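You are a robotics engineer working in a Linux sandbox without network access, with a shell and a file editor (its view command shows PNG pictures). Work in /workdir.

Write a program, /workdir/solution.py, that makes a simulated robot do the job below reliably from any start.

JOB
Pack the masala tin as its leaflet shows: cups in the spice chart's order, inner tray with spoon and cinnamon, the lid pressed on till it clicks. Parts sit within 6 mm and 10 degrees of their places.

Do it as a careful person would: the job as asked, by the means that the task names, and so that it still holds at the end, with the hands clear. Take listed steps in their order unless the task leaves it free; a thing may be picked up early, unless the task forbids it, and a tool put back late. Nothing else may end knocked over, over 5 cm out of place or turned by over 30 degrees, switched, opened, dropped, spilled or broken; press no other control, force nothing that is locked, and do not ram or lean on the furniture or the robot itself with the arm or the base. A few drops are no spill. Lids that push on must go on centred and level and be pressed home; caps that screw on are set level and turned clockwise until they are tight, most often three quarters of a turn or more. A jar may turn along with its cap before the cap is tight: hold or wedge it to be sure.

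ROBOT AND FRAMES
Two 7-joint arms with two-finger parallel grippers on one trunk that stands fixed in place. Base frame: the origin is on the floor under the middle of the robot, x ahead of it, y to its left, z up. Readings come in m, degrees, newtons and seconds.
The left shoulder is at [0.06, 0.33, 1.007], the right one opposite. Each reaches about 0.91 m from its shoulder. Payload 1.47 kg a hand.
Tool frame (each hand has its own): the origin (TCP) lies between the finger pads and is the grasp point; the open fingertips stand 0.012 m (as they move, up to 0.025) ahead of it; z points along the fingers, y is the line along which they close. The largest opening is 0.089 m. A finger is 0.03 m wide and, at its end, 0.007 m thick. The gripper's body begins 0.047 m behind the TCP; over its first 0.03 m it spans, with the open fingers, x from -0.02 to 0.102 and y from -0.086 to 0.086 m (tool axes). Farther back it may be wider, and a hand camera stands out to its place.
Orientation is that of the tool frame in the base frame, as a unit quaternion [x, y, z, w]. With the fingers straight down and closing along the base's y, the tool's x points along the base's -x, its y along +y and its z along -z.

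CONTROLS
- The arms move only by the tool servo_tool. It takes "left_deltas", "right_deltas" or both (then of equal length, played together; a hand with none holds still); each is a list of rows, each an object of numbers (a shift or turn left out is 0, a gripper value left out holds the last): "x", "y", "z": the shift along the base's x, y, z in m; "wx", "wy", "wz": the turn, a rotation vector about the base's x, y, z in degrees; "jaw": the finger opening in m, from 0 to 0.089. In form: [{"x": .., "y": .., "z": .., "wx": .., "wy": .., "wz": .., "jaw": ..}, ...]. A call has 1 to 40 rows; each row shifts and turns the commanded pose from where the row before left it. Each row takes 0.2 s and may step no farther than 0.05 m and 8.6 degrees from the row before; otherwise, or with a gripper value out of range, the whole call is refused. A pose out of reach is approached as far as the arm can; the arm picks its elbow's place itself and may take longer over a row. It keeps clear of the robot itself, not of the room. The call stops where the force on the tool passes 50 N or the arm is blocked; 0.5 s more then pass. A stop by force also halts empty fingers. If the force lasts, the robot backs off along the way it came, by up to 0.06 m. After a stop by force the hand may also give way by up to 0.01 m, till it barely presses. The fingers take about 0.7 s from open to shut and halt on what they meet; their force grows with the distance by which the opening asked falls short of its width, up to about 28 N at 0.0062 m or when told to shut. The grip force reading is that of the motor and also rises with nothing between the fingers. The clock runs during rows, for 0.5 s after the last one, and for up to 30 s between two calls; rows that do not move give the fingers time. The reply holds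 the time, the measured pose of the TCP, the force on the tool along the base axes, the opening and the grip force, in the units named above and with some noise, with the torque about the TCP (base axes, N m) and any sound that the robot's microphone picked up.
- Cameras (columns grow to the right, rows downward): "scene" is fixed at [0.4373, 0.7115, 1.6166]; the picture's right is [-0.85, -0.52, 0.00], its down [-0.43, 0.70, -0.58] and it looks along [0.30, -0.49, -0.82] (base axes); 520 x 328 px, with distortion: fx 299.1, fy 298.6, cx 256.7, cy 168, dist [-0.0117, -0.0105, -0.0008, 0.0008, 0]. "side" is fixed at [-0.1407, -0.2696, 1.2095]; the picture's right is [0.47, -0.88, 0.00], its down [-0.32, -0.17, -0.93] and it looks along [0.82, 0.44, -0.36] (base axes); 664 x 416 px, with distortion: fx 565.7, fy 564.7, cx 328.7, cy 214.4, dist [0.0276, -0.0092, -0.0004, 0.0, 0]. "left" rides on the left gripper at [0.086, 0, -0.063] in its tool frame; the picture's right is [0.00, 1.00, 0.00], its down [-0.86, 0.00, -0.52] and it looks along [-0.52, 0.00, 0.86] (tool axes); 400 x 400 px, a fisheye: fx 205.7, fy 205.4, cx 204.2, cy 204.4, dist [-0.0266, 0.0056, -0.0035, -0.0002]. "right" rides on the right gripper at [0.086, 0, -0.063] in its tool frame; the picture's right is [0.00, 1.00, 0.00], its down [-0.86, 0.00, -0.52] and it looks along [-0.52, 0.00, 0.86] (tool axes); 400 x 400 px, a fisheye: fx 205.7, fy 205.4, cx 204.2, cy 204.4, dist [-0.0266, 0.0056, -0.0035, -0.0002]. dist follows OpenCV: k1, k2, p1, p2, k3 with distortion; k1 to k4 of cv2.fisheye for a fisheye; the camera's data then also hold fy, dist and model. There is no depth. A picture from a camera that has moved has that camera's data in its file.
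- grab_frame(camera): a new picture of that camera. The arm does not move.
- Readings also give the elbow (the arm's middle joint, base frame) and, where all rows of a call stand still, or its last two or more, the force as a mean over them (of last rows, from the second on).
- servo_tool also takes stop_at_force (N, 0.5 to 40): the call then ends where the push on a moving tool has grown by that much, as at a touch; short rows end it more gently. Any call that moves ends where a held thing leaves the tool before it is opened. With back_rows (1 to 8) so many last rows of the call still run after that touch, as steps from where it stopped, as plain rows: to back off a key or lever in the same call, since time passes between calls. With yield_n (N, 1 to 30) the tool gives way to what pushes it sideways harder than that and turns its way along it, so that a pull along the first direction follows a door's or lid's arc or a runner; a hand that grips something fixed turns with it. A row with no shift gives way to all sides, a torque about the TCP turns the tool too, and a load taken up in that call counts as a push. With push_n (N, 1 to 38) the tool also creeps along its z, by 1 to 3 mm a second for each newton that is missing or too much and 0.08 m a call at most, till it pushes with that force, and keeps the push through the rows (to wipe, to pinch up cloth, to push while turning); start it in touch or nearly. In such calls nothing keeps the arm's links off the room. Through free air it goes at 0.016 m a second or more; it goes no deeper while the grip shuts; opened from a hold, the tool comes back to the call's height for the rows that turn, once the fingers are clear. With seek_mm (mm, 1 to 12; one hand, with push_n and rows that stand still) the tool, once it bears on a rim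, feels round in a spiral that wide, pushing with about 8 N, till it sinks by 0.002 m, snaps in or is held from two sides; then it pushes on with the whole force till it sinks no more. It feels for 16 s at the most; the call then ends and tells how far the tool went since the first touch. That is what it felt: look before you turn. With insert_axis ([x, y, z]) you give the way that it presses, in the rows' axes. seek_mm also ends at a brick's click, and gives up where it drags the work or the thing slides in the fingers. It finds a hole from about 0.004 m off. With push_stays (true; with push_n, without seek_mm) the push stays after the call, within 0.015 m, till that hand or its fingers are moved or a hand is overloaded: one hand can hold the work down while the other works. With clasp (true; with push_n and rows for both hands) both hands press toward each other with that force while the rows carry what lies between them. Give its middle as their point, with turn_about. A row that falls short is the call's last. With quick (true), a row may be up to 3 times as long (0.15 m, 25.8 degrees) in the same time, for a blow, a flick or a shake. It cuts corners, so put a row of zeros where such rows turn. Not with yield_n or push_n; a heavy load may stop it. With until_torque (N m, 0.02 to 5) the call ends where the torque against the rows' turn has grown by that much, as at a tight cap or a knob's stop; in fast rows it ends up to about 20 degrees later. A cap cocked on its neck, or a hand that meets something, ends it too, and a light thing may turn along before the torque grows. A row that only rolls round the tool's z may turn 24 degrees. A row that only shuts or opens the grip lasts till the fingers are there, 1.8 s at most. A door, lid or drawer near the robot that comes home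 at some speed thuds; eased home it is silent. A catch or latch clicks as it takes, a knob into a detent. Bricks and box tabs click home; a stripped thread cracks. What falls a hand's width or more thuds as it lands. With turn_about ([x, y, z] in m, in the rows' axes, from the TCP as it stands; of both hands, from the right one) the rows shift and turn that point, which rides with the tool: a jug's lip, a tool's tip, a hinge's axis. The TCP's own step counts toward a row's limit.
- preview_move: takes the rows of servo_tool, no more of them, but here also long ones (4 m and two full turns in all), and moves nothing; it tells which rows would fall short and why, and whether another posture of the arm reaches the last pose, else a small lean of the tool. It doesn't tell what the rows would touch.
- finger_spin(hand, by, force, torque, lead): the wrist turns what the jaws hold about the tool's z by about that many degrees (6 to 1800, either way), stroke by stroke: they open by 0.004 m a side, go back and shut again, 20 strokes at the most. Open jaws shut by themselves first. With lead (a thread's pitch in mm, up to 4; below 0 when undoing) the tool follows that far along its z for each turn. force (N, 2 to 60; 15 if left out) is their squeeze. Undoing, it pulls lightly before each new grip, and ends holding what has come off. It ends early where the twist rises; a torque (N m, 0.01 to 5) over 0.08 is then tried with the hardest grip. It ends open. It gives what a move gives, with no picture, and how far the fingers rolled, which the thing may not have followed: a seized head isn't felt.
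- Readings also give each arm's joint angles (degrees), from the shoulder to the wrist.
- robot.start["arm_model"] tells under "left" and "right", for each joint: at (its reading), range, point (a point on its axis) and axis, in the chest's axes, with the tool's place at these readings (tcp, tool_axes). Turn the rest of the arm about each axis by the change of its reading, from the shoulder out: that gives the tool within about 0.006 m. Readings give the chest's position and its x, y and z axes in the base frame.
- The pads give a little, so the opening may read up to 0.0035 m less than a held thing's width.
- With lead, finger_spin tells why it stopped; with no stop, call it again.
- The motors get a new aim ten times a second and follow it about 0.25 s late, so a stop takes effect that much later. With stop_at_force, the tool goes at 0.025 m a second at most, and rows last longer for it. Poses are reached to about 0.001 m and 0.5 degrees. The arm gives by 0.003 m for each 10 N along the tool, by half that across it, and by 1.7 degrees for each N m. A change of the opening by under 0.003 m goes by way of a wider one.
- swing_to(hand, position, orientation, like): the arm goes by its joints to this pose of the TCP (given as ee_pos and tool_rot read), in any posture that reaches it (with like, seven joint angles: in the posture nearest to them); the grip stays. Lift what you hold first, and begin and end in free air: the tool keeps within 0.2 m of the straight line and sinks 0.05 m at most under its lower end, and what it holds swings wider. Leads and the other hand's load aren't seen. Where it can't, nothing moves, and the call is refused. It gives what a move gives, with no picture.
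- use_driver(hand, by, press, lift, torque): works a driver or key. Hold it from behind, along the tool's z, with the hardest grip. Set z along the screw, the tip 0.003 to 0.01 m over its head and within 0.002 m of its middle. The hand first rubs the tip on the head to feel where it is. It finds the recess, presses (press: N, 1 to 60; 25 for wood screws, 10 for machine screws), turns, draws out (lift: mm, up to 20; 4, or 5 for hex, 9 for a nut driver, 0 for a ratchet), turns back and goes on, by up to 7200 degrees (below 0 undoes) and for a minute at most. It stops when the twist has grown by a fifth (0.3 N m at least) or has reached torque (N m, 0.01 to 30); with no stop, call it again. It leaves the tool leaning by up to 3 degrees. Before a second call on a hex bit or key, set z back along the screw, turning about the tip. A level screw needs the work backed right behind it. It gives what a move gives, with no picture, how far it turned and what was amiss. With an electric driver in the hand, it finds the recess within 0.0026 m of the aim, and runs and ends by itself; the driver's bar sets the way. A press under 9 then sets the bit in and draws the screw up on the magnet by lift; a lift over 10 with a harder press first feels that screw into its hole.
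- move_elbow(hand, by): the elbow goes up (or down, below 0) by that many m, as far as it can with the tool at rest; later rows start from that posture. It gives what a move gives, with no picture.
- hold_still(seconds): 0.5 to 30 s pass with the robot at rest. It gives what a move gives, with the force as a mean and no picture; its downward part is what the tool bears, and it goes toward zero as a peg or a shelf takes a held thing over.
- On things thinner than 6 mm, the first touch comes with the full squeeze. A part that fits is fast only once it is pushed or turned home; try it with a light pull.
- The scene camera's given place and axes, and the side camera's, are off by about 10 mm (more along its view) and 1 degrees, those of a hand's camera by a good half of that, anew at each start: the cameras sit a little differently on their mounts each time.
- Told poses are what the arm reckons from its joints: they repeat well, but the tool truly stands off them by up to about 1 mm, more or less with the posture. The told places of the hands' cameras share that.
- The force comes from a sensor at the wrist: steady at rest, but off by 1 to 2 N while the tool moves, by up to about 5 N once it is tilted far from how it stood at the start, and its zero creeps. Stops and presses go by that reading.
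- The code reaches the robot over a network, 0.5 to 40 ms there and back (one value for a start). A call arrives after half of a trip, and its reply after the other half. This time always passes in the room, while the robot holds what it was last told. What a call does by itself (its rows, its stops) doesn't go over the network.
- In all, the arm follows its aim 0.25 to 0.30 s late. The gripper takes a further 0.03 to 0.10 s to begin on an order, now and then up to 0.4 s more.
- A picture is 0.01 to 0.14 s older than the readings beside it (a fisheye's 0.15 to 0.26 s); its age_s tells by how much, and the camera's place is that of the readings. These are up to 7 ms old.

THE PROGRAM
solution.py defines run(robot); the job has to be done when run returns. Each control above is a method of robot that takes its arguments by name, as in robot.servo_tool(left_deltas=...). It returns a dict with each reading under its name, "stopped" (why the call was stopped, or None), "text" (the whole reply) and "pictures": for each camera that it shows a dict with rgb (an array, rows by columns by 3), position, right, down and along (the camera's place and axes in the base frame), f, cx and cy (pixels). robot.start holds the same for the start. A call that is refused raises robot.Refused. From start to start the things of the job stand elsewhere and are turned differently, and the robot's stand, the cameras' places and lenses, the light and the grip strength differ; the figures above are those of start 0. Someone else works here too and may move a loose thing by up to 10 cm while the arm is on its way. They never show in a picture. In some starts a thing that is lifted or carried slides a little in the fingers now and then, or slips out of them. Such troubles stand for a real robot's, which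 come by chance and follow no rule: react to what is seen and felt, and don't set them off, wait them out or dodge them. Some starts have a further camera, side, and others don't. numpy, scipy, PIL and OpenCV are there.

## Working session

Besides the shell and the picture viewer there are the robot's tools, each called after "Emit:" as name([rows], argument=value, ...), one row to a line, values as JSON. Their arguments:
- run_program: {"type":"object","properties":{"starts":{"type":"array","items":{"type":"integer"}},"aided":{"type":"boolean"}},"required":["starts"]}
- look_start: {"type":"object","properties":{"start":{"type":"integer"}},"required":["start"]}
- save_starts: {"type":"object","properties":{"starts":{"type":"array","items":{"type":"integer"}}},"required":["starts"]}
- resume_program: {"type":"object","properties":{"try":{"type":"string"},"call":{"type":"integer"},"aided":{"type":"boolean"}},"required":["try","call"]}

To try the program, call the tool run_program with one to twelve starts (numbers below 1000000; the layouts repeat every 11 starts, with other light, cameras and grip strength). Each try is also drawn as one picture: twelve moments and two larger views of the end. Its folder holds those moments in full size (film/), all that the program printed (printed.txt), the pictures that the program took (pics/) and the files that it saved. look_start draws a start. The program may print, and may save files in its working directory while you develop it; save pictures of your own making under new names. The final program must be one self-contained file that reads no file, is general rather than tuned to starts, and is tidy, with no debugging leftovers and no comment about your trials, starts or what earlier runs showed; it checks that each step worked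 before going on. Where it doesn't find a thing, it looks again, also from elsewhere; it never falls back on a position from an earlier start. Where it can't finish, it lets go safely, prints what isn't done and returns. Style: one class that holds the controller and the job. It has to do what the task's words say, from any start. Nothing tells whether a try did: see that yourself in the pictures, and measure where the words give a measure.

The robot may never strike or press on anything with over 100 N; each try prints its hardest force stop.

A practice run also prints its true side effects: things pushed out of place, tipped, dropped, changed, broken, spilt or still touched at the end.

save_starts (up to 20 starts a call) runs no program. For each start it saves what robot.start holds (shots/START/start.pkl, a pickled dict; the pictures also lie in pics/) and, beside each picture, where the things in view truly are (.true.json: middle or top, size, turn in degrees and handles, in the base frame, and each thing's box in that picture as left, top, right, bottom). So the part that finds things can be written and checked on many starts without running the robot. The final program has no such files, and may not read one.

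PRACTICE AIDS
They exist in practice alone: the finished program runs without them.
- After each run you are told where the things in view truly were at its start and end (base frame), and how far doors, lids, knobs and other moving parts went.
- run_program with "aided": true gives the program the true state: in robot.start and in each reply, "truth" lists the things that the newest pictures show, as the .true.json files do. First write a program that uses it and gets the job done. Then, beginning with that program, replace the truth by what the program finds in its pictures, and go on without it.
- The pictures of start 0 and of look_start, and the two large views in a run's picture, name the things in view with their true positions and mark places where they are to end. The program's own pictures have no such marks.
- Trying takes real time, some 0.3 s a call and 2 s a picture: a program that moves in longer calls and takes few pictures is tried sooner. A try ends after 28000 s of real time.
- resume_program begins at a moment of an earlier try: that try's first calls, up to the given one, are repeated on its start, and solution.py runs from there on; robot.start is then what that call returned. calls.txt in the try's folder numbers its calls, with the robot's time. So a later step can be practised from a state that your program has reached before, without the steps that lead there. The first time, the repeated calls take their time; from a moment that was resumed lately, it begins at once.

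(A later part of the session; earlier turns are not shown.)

View /workdir/v/scene0.png

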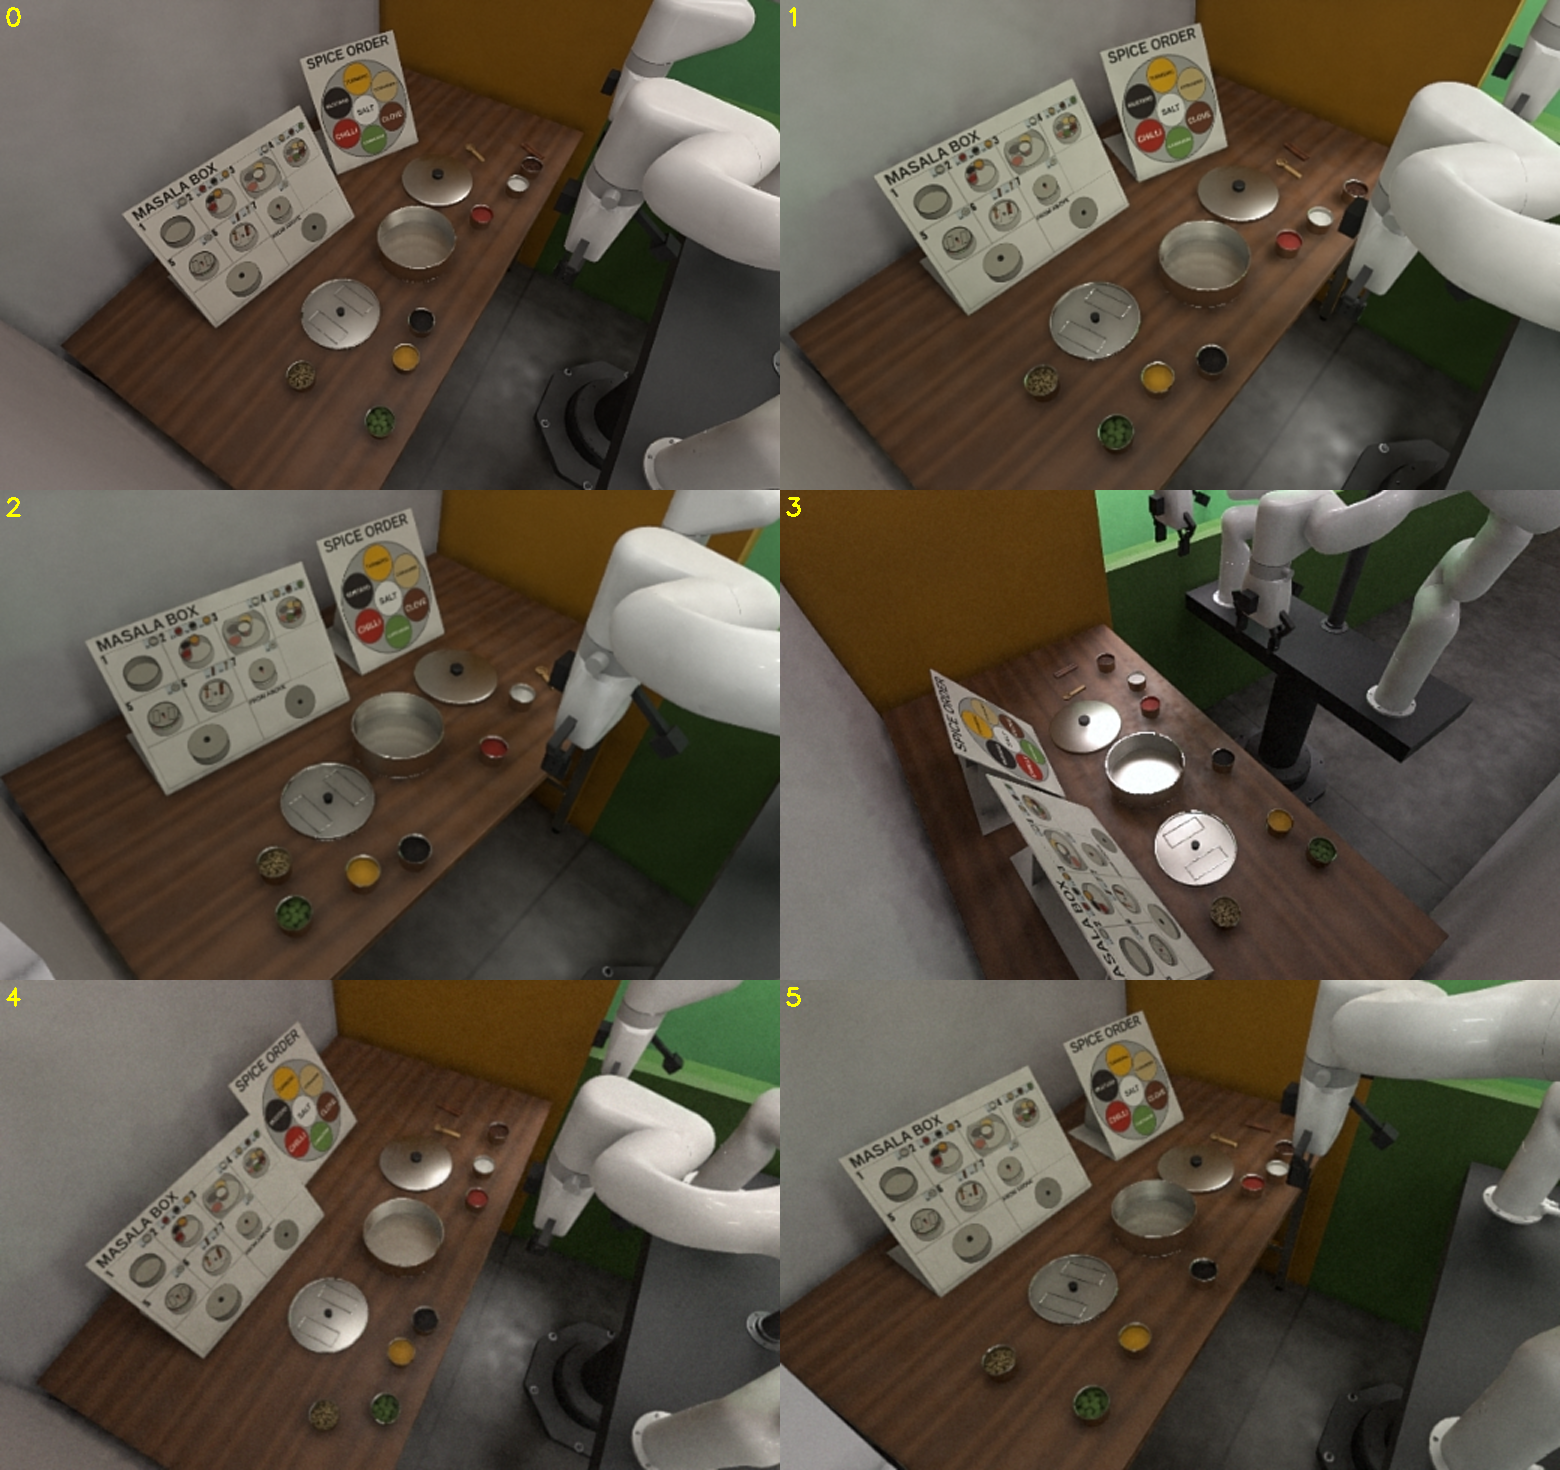

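View /workdir/v/side0.png

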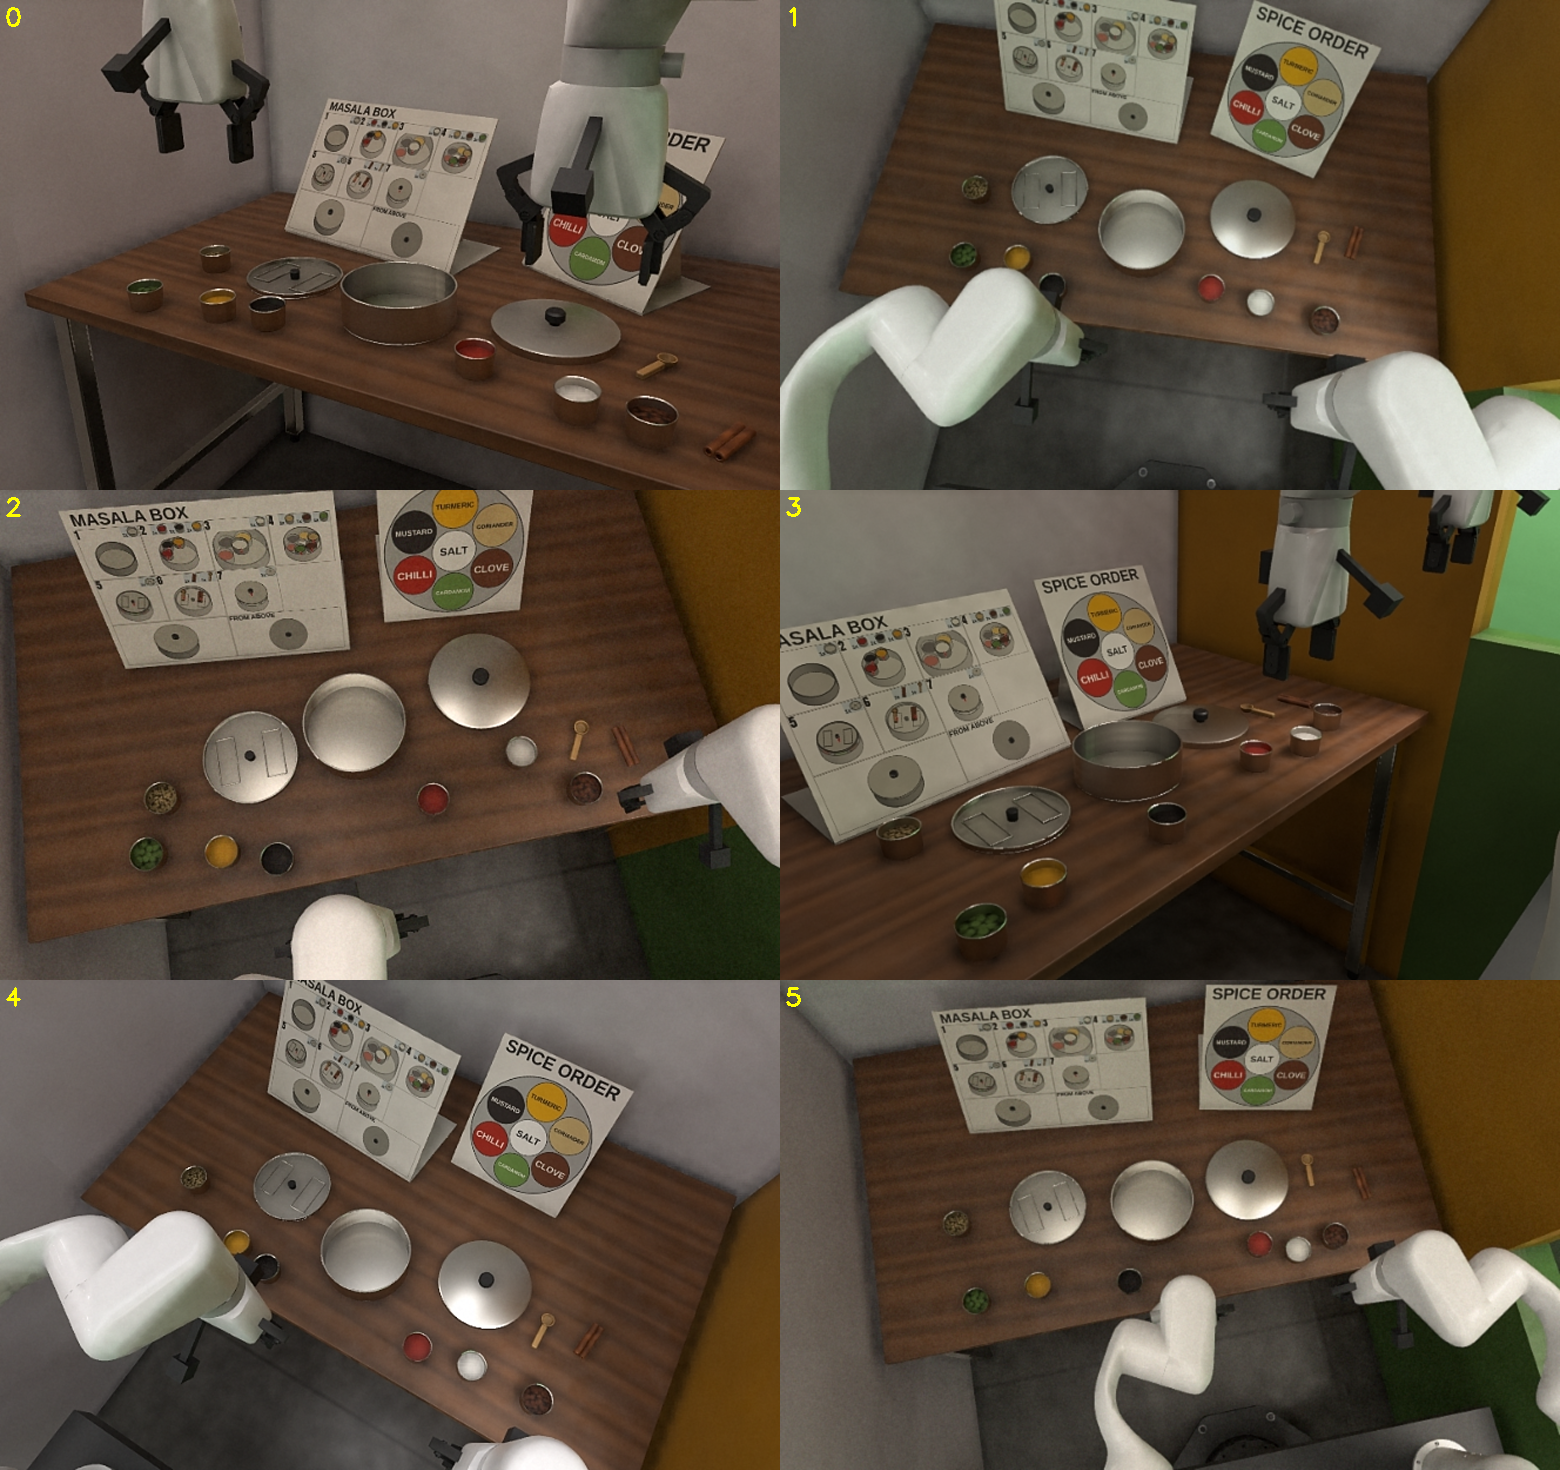

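View /workdir/v/scene1.png

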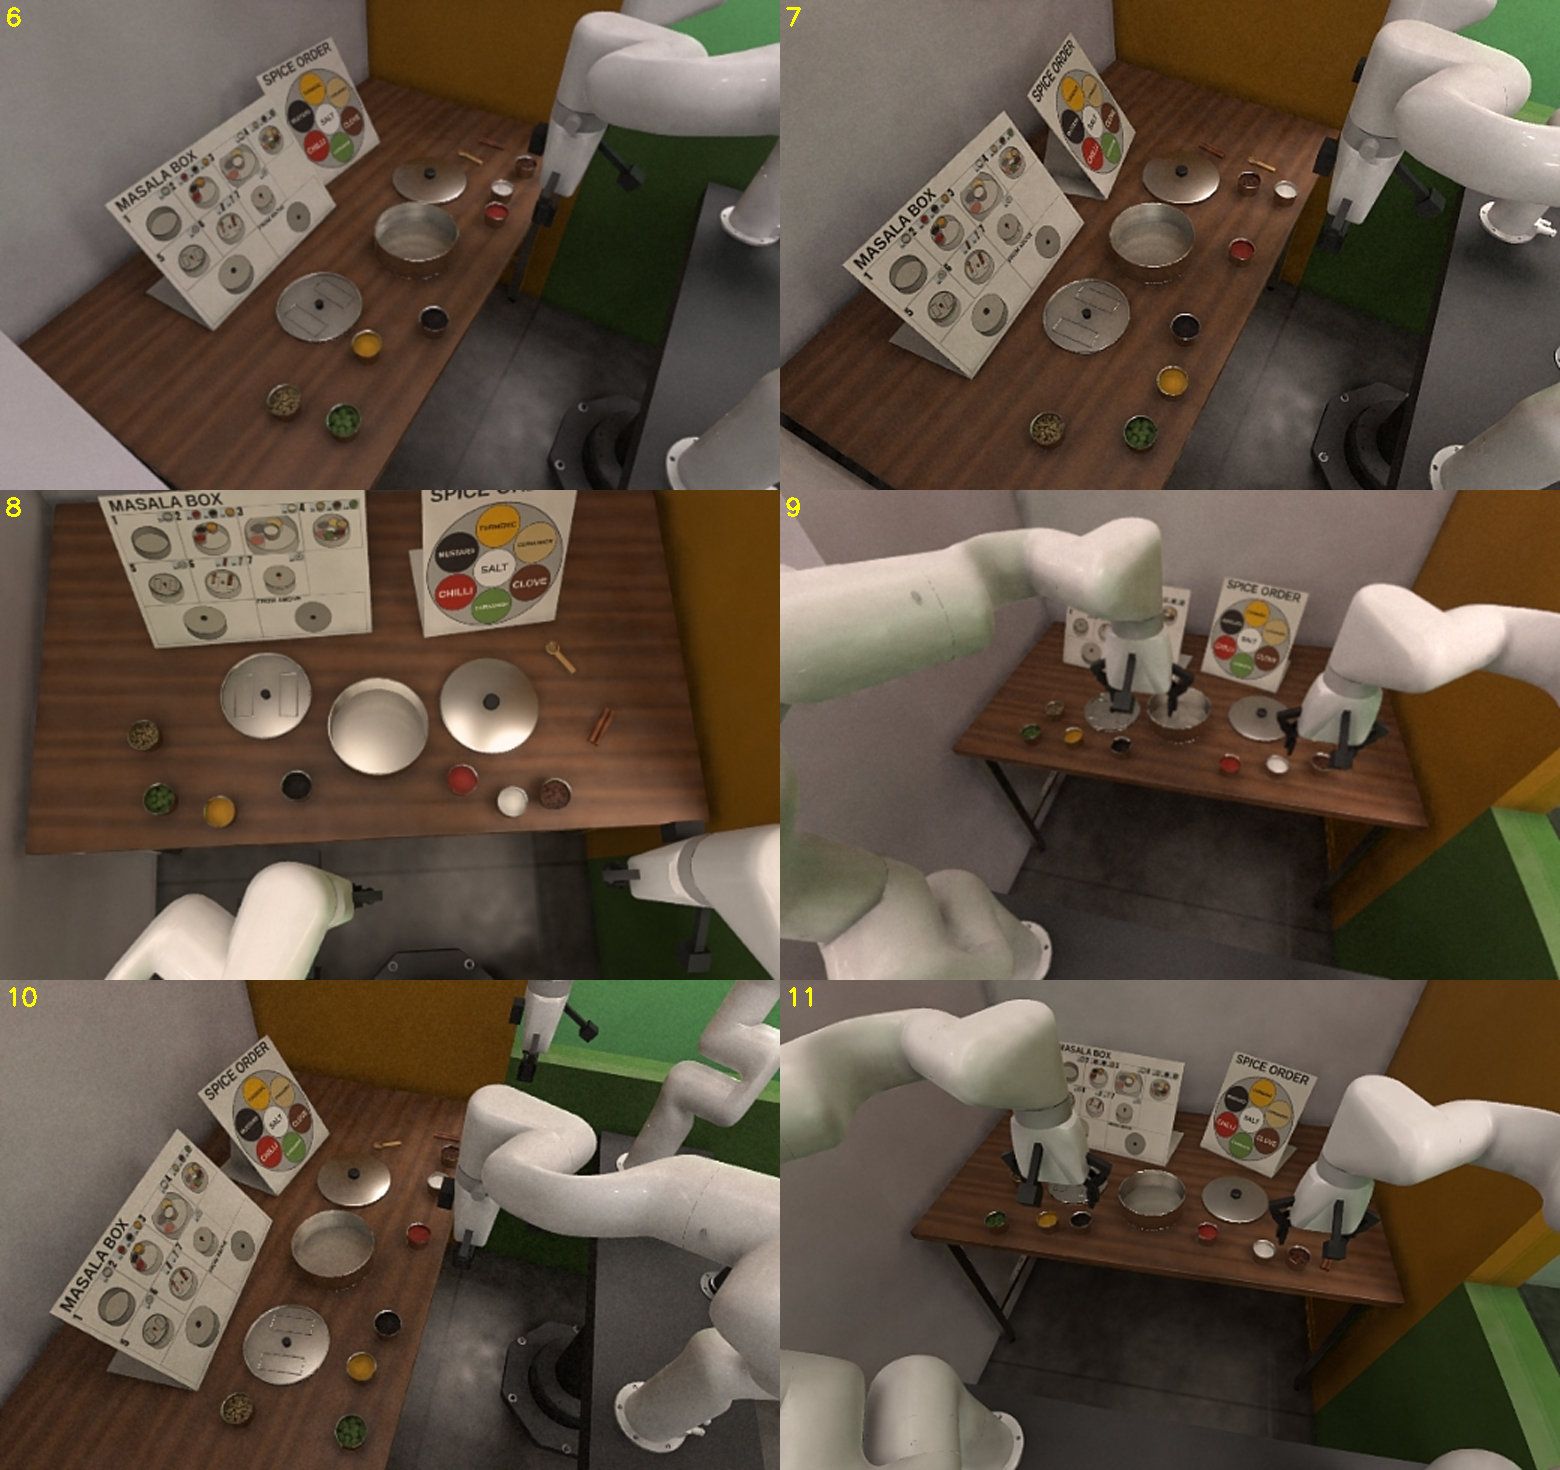

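View /workdir/v/scene2.png

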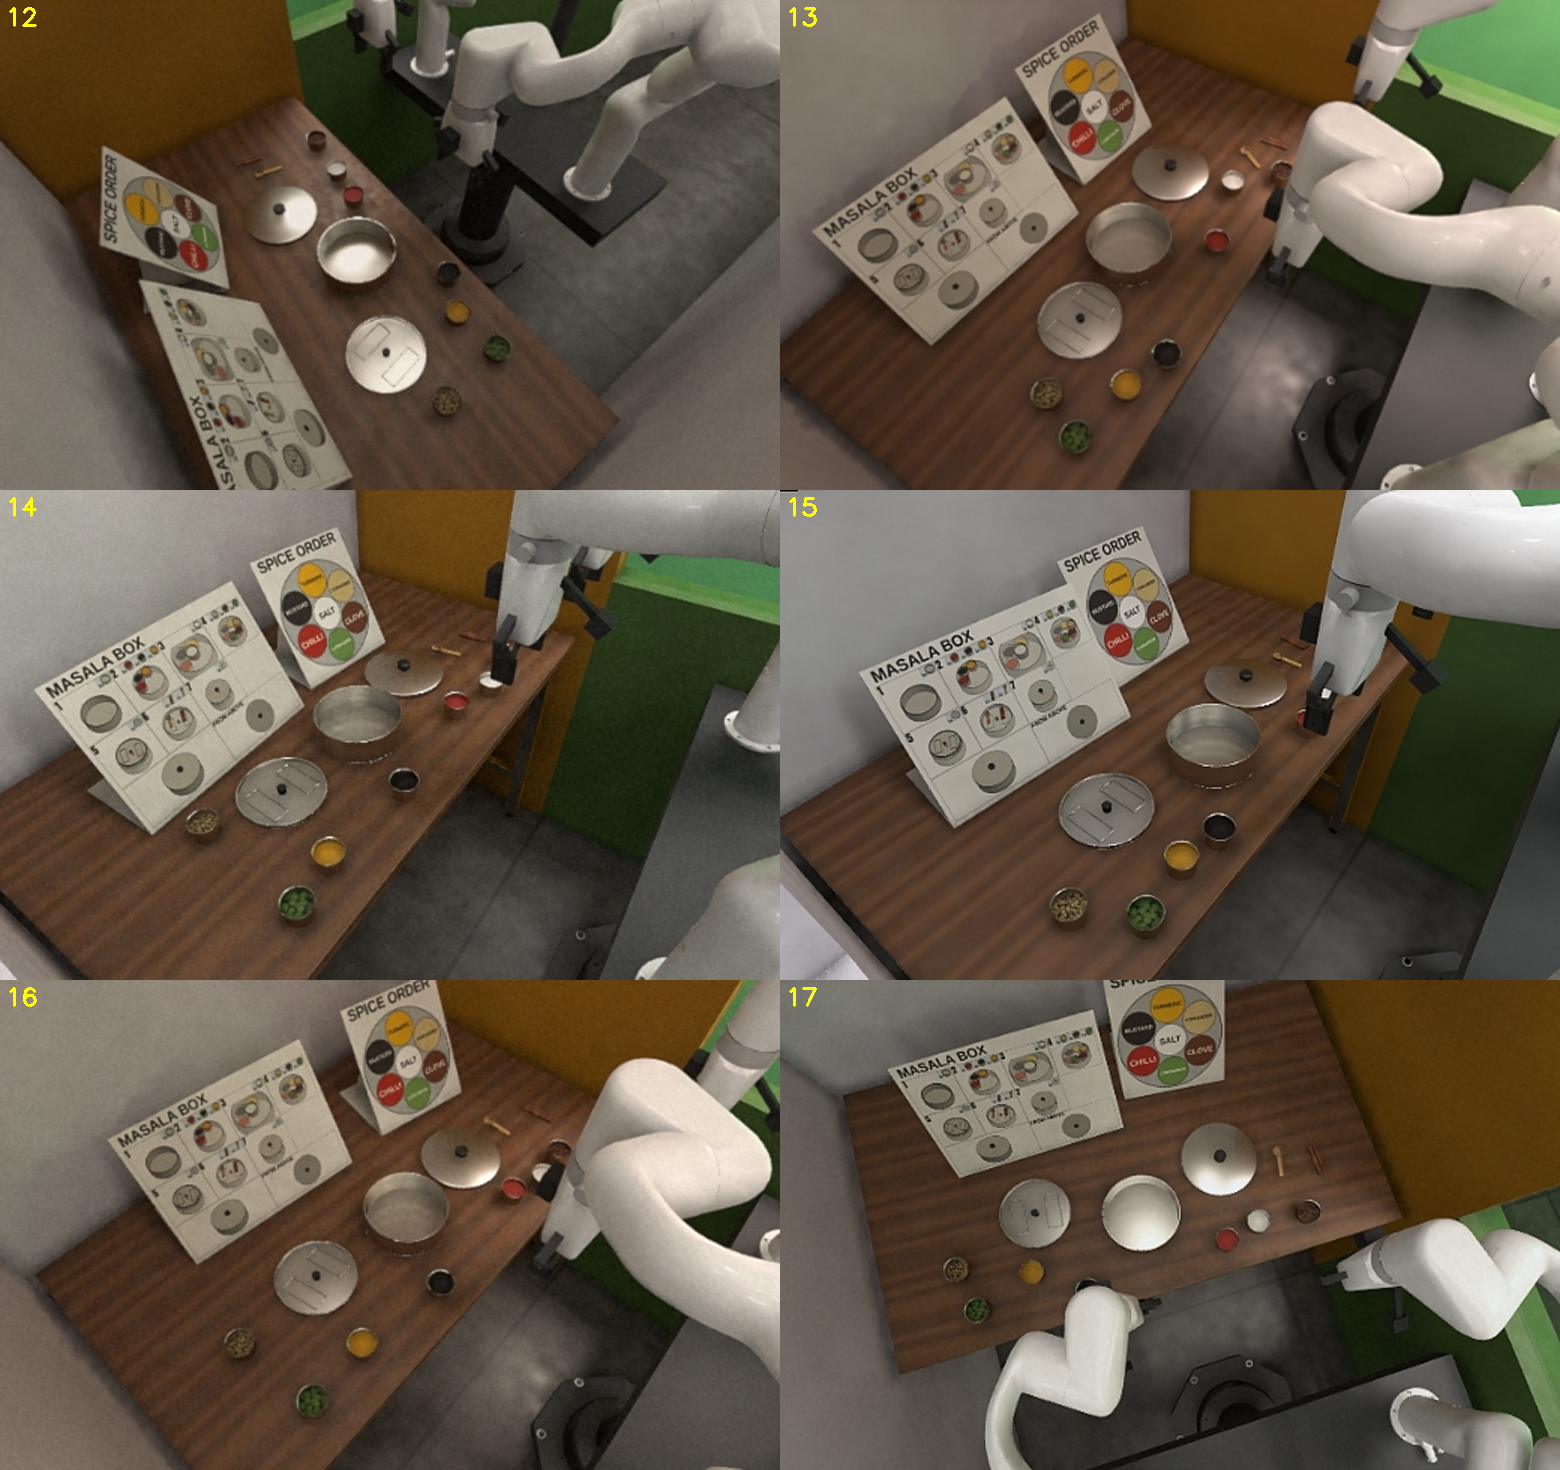

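```bash
cd /workdir; cat > geo.py <<'E'
import numpy as np, cv2, pickle, json, glob
def rays(p, uv):
    uv=np.asarray(uv,float).reshape(-1,1,2)
    K=np.array([[p['f'],0,p['cx']],[0,p['fy'],p['cy']],[0,0,1]])
    d=np.asarray(p['dist'],float)
    n=(cv2.fisheye.undistortPoints(uv,K,d) if p['model']=='fisheye' else cv2.undistortPoints(uv,K,d)).reshape(-1,2)
    v=n[:,:1]*np.array(p['right'])+n[:,1:]*np.array(p['down'])+np.array(p['along'])
    return v/np.linalg.norm(v,axis=1)[:,None]
def tri(obs):
    A=np.zeros((3,3));b=np.zeros(3)
    for p,uv in obs:
        d=rays(p,uv)[0];M=np.eye(3)-np.outer(d,d);A+=M;b+=M@np.array(p['position'])
    return np.linalg.solve(A,b)
def load(i): return pickle.load(open(f'/workdir/shots/{i}/start.pkl','rb'))
def truth(i):
    T={}
    for f in glob.glob(f'/workdir/shots/{i}/pics/*.true.json'):
        for t in json.load(open(f))['things']: T[t['name']]=t
    return T
E
python3 -c "
from geo import *
s=load(0)['pictures']
k=520/780;k2=664/780
for a,b in (((123,210),(328,99)),((301,107),(498,120)),((216,326),(286,232)),((354,217),(460,272))):
    print(tri([(s['scene'],np.array(a)*k),(s['side'],np.array(b)*k2)]))
print(tri([(s['scene'],np.array((392,31))*k),(s['side'],np.array((724,134))*k2)]))
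print(tri([(s['scene'],np.array((419,143))*k),(s['side'],np.array((645,315))*k2)]))
"
cat > solution.py <<'E'
import numpy as np
from scipy.spatial.transform import Rotation as Rot
def pose(yaw=0,pitch=0):
    return Rot.from_euler('z',yaw,degrees=True)*Rot.from_euler('y',-pitch,degrees=True)*Rot.from_quat([0,1,0,0])
def run(robot):
    st=robot.start
    cur={h:(np.array(st[h+'_ee_pos']),Rot.from_quat(st[h+'_tool_rot'])) for h in ('left','right')}
    def go(h,p,R,jaw=None):
        p0,R0=cur[h];d=np.array(p)-p0;w=(R*R0.inv()).as_rotvec(degrees=True)
        n=int(max(1,np.ceil(np.linalg.norm(d)/0.04),np.ceil(np.linalg.norm(w)/8)))
        row=dict(zip(('x','y','z','wx','wy','wz'),map(float,np.r_[d,w]/n)))
        if jaw is not None: row['jaw']=jaw
        r=robot.servo_tool(**{h+'_deltas':[row]*n+[{}]*2})
        cur[h]=(np.array(p),R)
        print(h,p,r[h+'_ee_pos'],r['stopped'],r[h+'_joint angles'],list(r['pictures']))
        return r
    r=go('left',[0.72,0.38,1.0],pose(0,30))
    print(r['text'])
    r=robot.grab_frame(camera='left'); print(r['text'], list(r.keys()))
    for y in (0.48,0.38,0.28,0.2):
        go('left',[0.90,y,1.0],pose(0,25)); robot.grab_frame(camera='left')
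    for y in (0.28,0.38,0.48):
        go('left',[0.87,y,0.93],pose(0,25)); robot.grab_frame(camera='left')
    go('left',[0.75,0.38,0.95],pose(0,0))
    go('left',[0.79,0.388,0.83],pose(0,0)); robot.grab_frame(camera='left')
    go('left',[0.73,0.155,0.88],pose(0,0)); robot.grab_frame(camera='left')
    go('left',[0.73,0.155,0.84],pose(0,0)); robot.grab_frame(camera='left')
    go('left',[0.6,0.4,0.88],pose(0,0))
    go('left',[0.582,0.409,0.81],pose(0,0)); robot.grab_frame(camera='left')
    robot.grab_frame(camera='side')
    go('left',[0.5,0.4,1.0],pose(0,0))
    go('right',[0.73,-0.221,0.9],pose(0,0)); robot.grab_frame(camera='right')
    go('right',[0.73,-0.221,0.79],pose(0,0)); robot.grab_frame(camera='right')
    go('right',[0.6,-0.315,0.85],pose(0,0))
    go('right',[0.598,-0.315,0.79],pose(0,0)); robot.grab_frame(camera='right')
    robot.grab_frame(camera='side')
    go('right',[0.6,-0.315,0.85],pose(0,0))
    go('right',[0.772,-0.073,0.85],pose(0,0)); robot.grab_frame(camera='right')
    go('right',[0.772,-0.073,0.81],pose(0,0)); robot.grab_frame(camera='right')
    go('right',[0.6,-0.2,0.95],pose(0,0))
E
```

```text
[1.09786353 0.52046385 1.005225  ]
[1.01729    0.1135776  1.00162961]
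[0.95892777 0.5471351  0.73678377]
[0.88682258 0.12954637 0.74253524]
[ 1.005987   -0.24916299  1.0088379 ]
[ 0.87527502 -0.18990912  0.74292946]
```

Emit:
run_program(starts=[0])

```text
start 0: the program ran to its end; ended at 45 s after 42 calls; force stops 0; side effects: none; picture: runs/002_start0/film.png
truly, at the start (base frame, m): masala tin middle [0.706, 0.155, 0.771], turned -97.0 degrees; salt cup middle [0.578, -0.148, 0.758], turned -80.0 degrees; turmeric cup middle [0.582, 0.409, 0.758], turned -75.0 degrees; mustard seed cup middle [0.595, 0.323, 0.758], turned -72.0 degrees; chilli powder cup middle [0.613, -0.006, 0.758], turned -87.0 degrees; cardamom cup middle [0.558, 0.54, 0.758], turned -63.0 degrees; clove cup middle [0.573, -0.233, 0.758], turned -73.0 degrees; coriander seed cup middle [0.735, 0.549, 0.758], turned -84.0 degrees; inner tray middle [0.758, 0.388, 0.749], turned -97.0 degrees; spice spoon middle [0.73, -0.221, 0.745], turned -116.0 degrees; cinnamon stick middle [0.598, -0.315, 0.746], turned -114.0 degrees; masala tin lid middle [0.772, -0.073, 0.759], turned -91.0 degrees
truly, at the end (base frame, m): masala tin middle [0.706, 0.155, 0.771], turned -97.0 degrees; salt cup middle [0.578, -0.148, 0.758], turned -80.0 degrees; turmeric cup middle [0.582, 0.409, 0.758], turned -75.0 degrees; mustard seed cup middle [0.595, 0.323, 0.758], turned -72.0 degrees; chilli powder cup middle [0.613, -0.006, 0.758], turned -87.0 degrees; cardamom cup middle [0.558, 0.54, 0.758], turned -63.0 degrees; clove cup middle [0.573, -0.233, 0.758], turned -73.0 degrees; coriander seed cup middle [0.735, 0.549, 0.758], turned -84.0 degrees; inner tray middle [0.758, 0.388, 0.749], turned -97.0 degrees; spice spoon middle [0.73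, -0.221, 0.745], turned -116.0 degrees; cinnamon stick middle [0.598, -0.315, 0.746], turned -114.0 degrees; masala tin lid middle [0.772, -0.073, 0.759], turned -91.0 degrees
bout the tool's z of: [20.0, -360.0]
chest position: [0.0001, 0.0001, 1.0071]
chest axes: [[1.0, 0.0, 0.0], [0.0, 1.0, 0.0], [0.0, 0.0, 1.0]]
taken ['stopped', 'text', 'taken', 'pictures']
left [0.9, 0.48, 1.0] [0.8451, 0.4496, 0.9999] None [152.2, -65.7, -115.2, 35.8, -58.2, 69.5, -175.3] []
left [0.9, 0.38, 1.0] [0.8453, 0.35, 1.0] None [155.2, -62.6, -115.1, 45.2, -61.1, 67.6, -163.4] []
left [0.9, 0.28, 1.0] [0.8448, 0.2505, 0.9999] None [165.7, -63.2, -116.4, 41.7, -63.9, 69.5, -156.0] []
left [0.9, 0.2, 1.0] [0.8436, 0.1857, 0.9986] None [174.9, -73.1, -90.2, 31.2, -93.0, 80.3, -153.2] []
left [0.87, 0.28, 0.93] [0.8133, 0.2655, 0.9289] None [146.3, -77.7, -88.3, 68.2, -94.8, 74.3, -143.4] []
left [0.87, 0.38, 0.93] [0.8135, 0.3661, 0.9294] None [137.1, -78.3, -87.7, 68.9, -92.1, 72.4, -152.0] []
left [0.87, 0.48, 0.93] [0.8139, 0.4666, 0.9293] None [132.0, -80.6, -85.4, 63.4, -91.1, 72.6, -163.1] []
left [0.75, 0.38, 0.95] [0.6937, 0.3663, 0.9492] None [134.5, -71.3, -84.3, 70.6, -74.6, 99.7, -152.3] []
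left [0.79, 0.388, 0.83] [0.7331, 0.3741, 0.8294] None [139.3, -81.4, -91.6, 65.2, -82.2, 90.6, -155.3] []
left [0.73, 0.155, 0.88] [0.6735, 0.1412, 0.8787] None [153.8, -76.0, -88.9, 75.0, -78.0, 93.4, -130.6] []
left [0.73, 0.155, 0.84] [0.6728, 0.1409, 0.8389] None [152.8, -79.7, -90.3, 77.5, -81.2, 90.7, -129.5] []
left [0.6, 0.4, 0.88] [0.5435, 0.3855, 0.879] None [102.6, -79.9, -78.1, 116.2, -76.7, 94.7, -139.4] []
left [0.582, 0.409, 0.81] [0.5259, 0.395, 0.8091] None [98.0, -84.4, -85.5, 122.7, -83.9, 89.5, -139.0] []
left [0.5, 0.4, 1.0] [0.4435, 0.3857, 0.9992] None [90.0, -75.3, -57.8, 124.3, -59.7, 105.2, -137.1] []
right [0.73, -0.221, 0.9] [0.7298, -0.2208, 0.9005] None [16.8, 48.5, -14.1, 57.7, 10.7, 75.0, -175.4] []
right [0.73, -0.221, 0.79] [0.7297, -0.2207, 0.7899] None [16.4, 54.2, -11.7, 65.9, 10.7, 61.0, -175.8] []
right [0.6, -0.315, 0.85] [0.5996, -0.3149, 0.8502] None [-6.5, 21.3, 8.8, 109.7, -4.3, 49.4, -175.4] []
right [0.598, -0.315, 0.79] [0.5973, -0.3146, 0.79] None [-6.2, 27.1, 8.4, 112.2, -5.9, 41.2, -174.3] []
right [0.6, -0.315, 0.85] [0.6, -0.3151, 0.8502] None [-7.2, 21.3, 9.7, 109.6, -4.7, 49.5, -175.1] []
right [0.772, -0.073, 0.85] [0.7445, -0.1115, 0.8504] None [16.1, 73.6, 9.7, 19.8, -9.5, 86.7, -160.5] []
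right [0.772, -0.073, 0.81] [0.7443, -0.1112, 0.8097] None [15.8, 68.8, 6.1, 35.3, -6.0, 76.2, -160.5] []
right [0.6, -0.2, 0.95] [0.572, -0.2378, 0.9501] None [2.5, 10.6, 8.4, 106.9, -1.8, 62.7, -168.4] []
```

```bash
cd /workdir; ls runs/002_start0 runs/002_start0/pics; head -40 runs/002_start0/printed.txt; head -20 runs/002_start0/calls.txt
```

```text
runs/002_start0:
calls.txt
film
film.png
pics
printed.txt
solution.py

runs/002_start0/pics:
000_left.json
000_left.png
000_right.json
000_right.png
000_scene.json
000_scene.png
000_side.json
000_side.png
002_left.json
002_left.png
005_left.json
005_left.png
007_left.json
007_left.png
009_left.json
009_left.png
012_left.json
012_left.png
014_left.json
014_left.png
016_left.json
016_left.png
018_left.json
018_left.png
022_left.json
022_left.png
024_left.json
024_left.png
027_left.json
027_left.png
030_left.json
030_left.png
031_side.json
031_side.png
035_right.json
035_right.png
037_right.json
037_right.png
041_right.json
041_right.png
042_side.json
042_side.png
046_right.json
046_right.png
048_right.json
048_right.png
left [0.72, 0.38, 1.0] [0.7197, 0.3804, 0.9991] None [126.4, -28.1, -123.0, 100.1, -35.0, 36.8, -162.8] []
t: 3.2
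left_ee_pos: [0.7197, 0.3804, 0.9991]
left_tool_rot: [-0.001, 0.966, 0.0, 0.259]
left_force: [0.1, -0.3, -0.1]
left_mean force: [0.6, 0.09, 0.02]
left_wrist_torque: [0.03, -0.03, 0.01]
left_finger_gap: 0.0889
left_gripper_force: 0.0
left_joint angles: [126.4, -28.1, -123.0, 100.1, -35.0, 36.8, -162.8]
left_elbow: [0.192, 0.4351, 1.252]
right_ee_pos: [0.431, -0.1697, 0.9983]
right_tool_rot: [0.0, 1.0, -0.001, 0.0]
right_force: [-0.1, 0.1, 0.0]
right_mean force: [-0.07, 0.01, -0.03]
right_wrist_torque: [0.0, 0.0, 0.01]
right_finger_gap: 0.0889
right_gripper_force: 0.1
right_joint angles: [69.9, -18.7, -41.5, 125.6, -13.2, 69.2, -145.3]
right_elbow: [0.073, -0.395, 1.2968]
left joints allow a turn about the tool's z of: [20.0, -360.0]
chest position: [0.0001, 0.0001, 1.0071]
chest axes: [[1.0, 0.0, 0.0], [0.0, 1.0, 0.0], [0.0, 0.0, 1.0]]
taken ['stopped', 'text', 'taken', 'pictures']
left [0.9, 0.48, 1.0] [0.8451, 0.4496, 0.9999] None [152.2, -65.7, -115.2, 35.8, -58.2, 69.5, -175.3] []
left [0.9, 0.38, 1.0] [0.8453, 0.35, 1.0] None [155.2, -62.6, -115.1, 45.2, -61.1, 67.6, -163.4] []
left [0.9, 0.28, 1.0] [0.8448, 0.2505, 0.9999] None [165.7, -63.2, -116.4, 41.7, -63.9, 69.5, -156.0] []
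left [0.9, 0.2, 1.0] [0.8436, 0.1857, 0.9986] None [174.9, -73.1, -90.2, 31.2, -93.0, 80.3, -153.2] []
left [0.87, 0.28, 0.93] [0.8133, 0.2655, 0.9289] None [146.3, -77.7, -88.3, 68.2, -94.8, 74.3, -143.4] []
left [0.87, 0.38, 0.93] [0.8135, 0.3661, 0.9294] None [137.1, -78.3, -87.7, 68.9, -92.1, 72.4, -152.0] []
left [0.87, 0.48, 0.93] [0.8139, 0.4666, 0.9293] None [132.0, -80.6, -85.4, 63.4, -91.1, 72.6, -163.1] []
left [0.75, 0.38, 0.95] [0.6937, 0.3663, 0.9492] None [134.5, -71.3, -84.3, 70.6, -74.6, 99.7, -152.3] []
left [0.79, 0.388, 0.83] [0.7331, 0.3741, 0.8294] None [139.3, -81.4, -91.6, 65.2, -82.2, 90.6, -155.3] []
left [0.73, 0.155, 0.88] [0.6735, 0.1412, 0.8787] None [153.8, -76.0, -88.9, 75.0, -78.0, 93.4, -130.6] []
left [0.73, 0.155, 0.84] [0.6728, 0.1409, 0.8389] None [152.8, -79.7, -90.3, 77.5, -81.2, 90.7, -129.5] []
left [0.6, 0.4, 0.88] [0.5435, 0.3855, 0.879] None [102.6, -79.9, -78.1, 116.2, -76.7, 94.7, -139.4] []
left [0.582, 0.409, 0.81] [0.5259, 0.395, 0.8091] None [98.0, -84.4, -85.5, 122.7, -83.9, 89.5, -139.0] []
left [0.5, 0.4, 1.0] [0.4435, 0.3857, 0.9992] None [90.0, -75.3, -57.8, 124.3, -59.7, 105.2, -137.1] []
right [0.73, -0.221, 0.9] [0.7298, -0.2208, 0.9005] None [16.8, 48.5, -14.1, 57.7, 10.7, 75.0, -175.4] []
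right [0.73, -0.221, 0.79] [0.7297, -0.2207, 0.7899] None [16.4, 54.2, -11.7, 65.9, 10.7, 61.0, -175.8] []
1 3.2 s servo_tool
2 3.3 s grab_frame
3 5.7 s servo_tool
4 5.7 s grab_frame
5 8.1 s servo_tool
6 8.2 s grab_frame
7 9.8 s servo_tool
8 9.8 s grab_frame
9 11.4 s servo_tool
10 11.5 s grab_frame
11 13.1 s servo_tool
12 13.1 s grab_frame
13 14.7 s servo_tool
14 14.7 s grab_frame
15 16.3 s servo_tool
16 16.4 s grab_frame
17 18.1 s servo_tool
18 19.9 s servo_tool
19 20.0 s grab_frame
20 22.4 s servo_tool
```

```bash
cd /workdir; cat > mm.py <<'E'
import sys,cv2,numpy as np,os
# mm.py out cols scale rot files...
out,cols,sc,rot=sys.argv[1],int(sys.argv[2]),float(sys.argv[3]),int(sys.argv[4])
ims=[]
for f in sys.argv[5:]:
    im=cv2.imread(f)
    if rot and im.shape[0]==im.shape[1]: im=im[::-1,::-1]
    im=cv2.resize(im,None,fx=sc,fy=sc,interpolation=cv2.INTER_CUBIC)
    cv2.putText(im,os.path.basename(f)[:-4],(5,18),0,0.6,(0,255,255),2)
    ims.append(im)
H=max(i.shape[0] for i in ims);W=max(i.shape[1] for i in ims)
rows=(len(ims)+cols-1)//cols
m=np.zeros((rows*H,cols*W,3),np.uint8)
for k,i in enumerate(ims): m[k//cols*H:k//cols*H+i.shape[0],k%cols*W:k%cols*W+i.shape[1]]=i
cv2.imwrite(out,m)
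E
cd runs/002_start0/pics; python3 /workdir/mm.py /workdir/v/a.png 2 2 1 005_left.png 007_left.png 009_left.png 016_left.png;  python3 /workdir/mm.py /workdir/v/b.png 3 1.4 1 022_left.png 027_left.png 030_left.png 037_right.png 041_right.png 048_right.png
```

```text
(no output)
```

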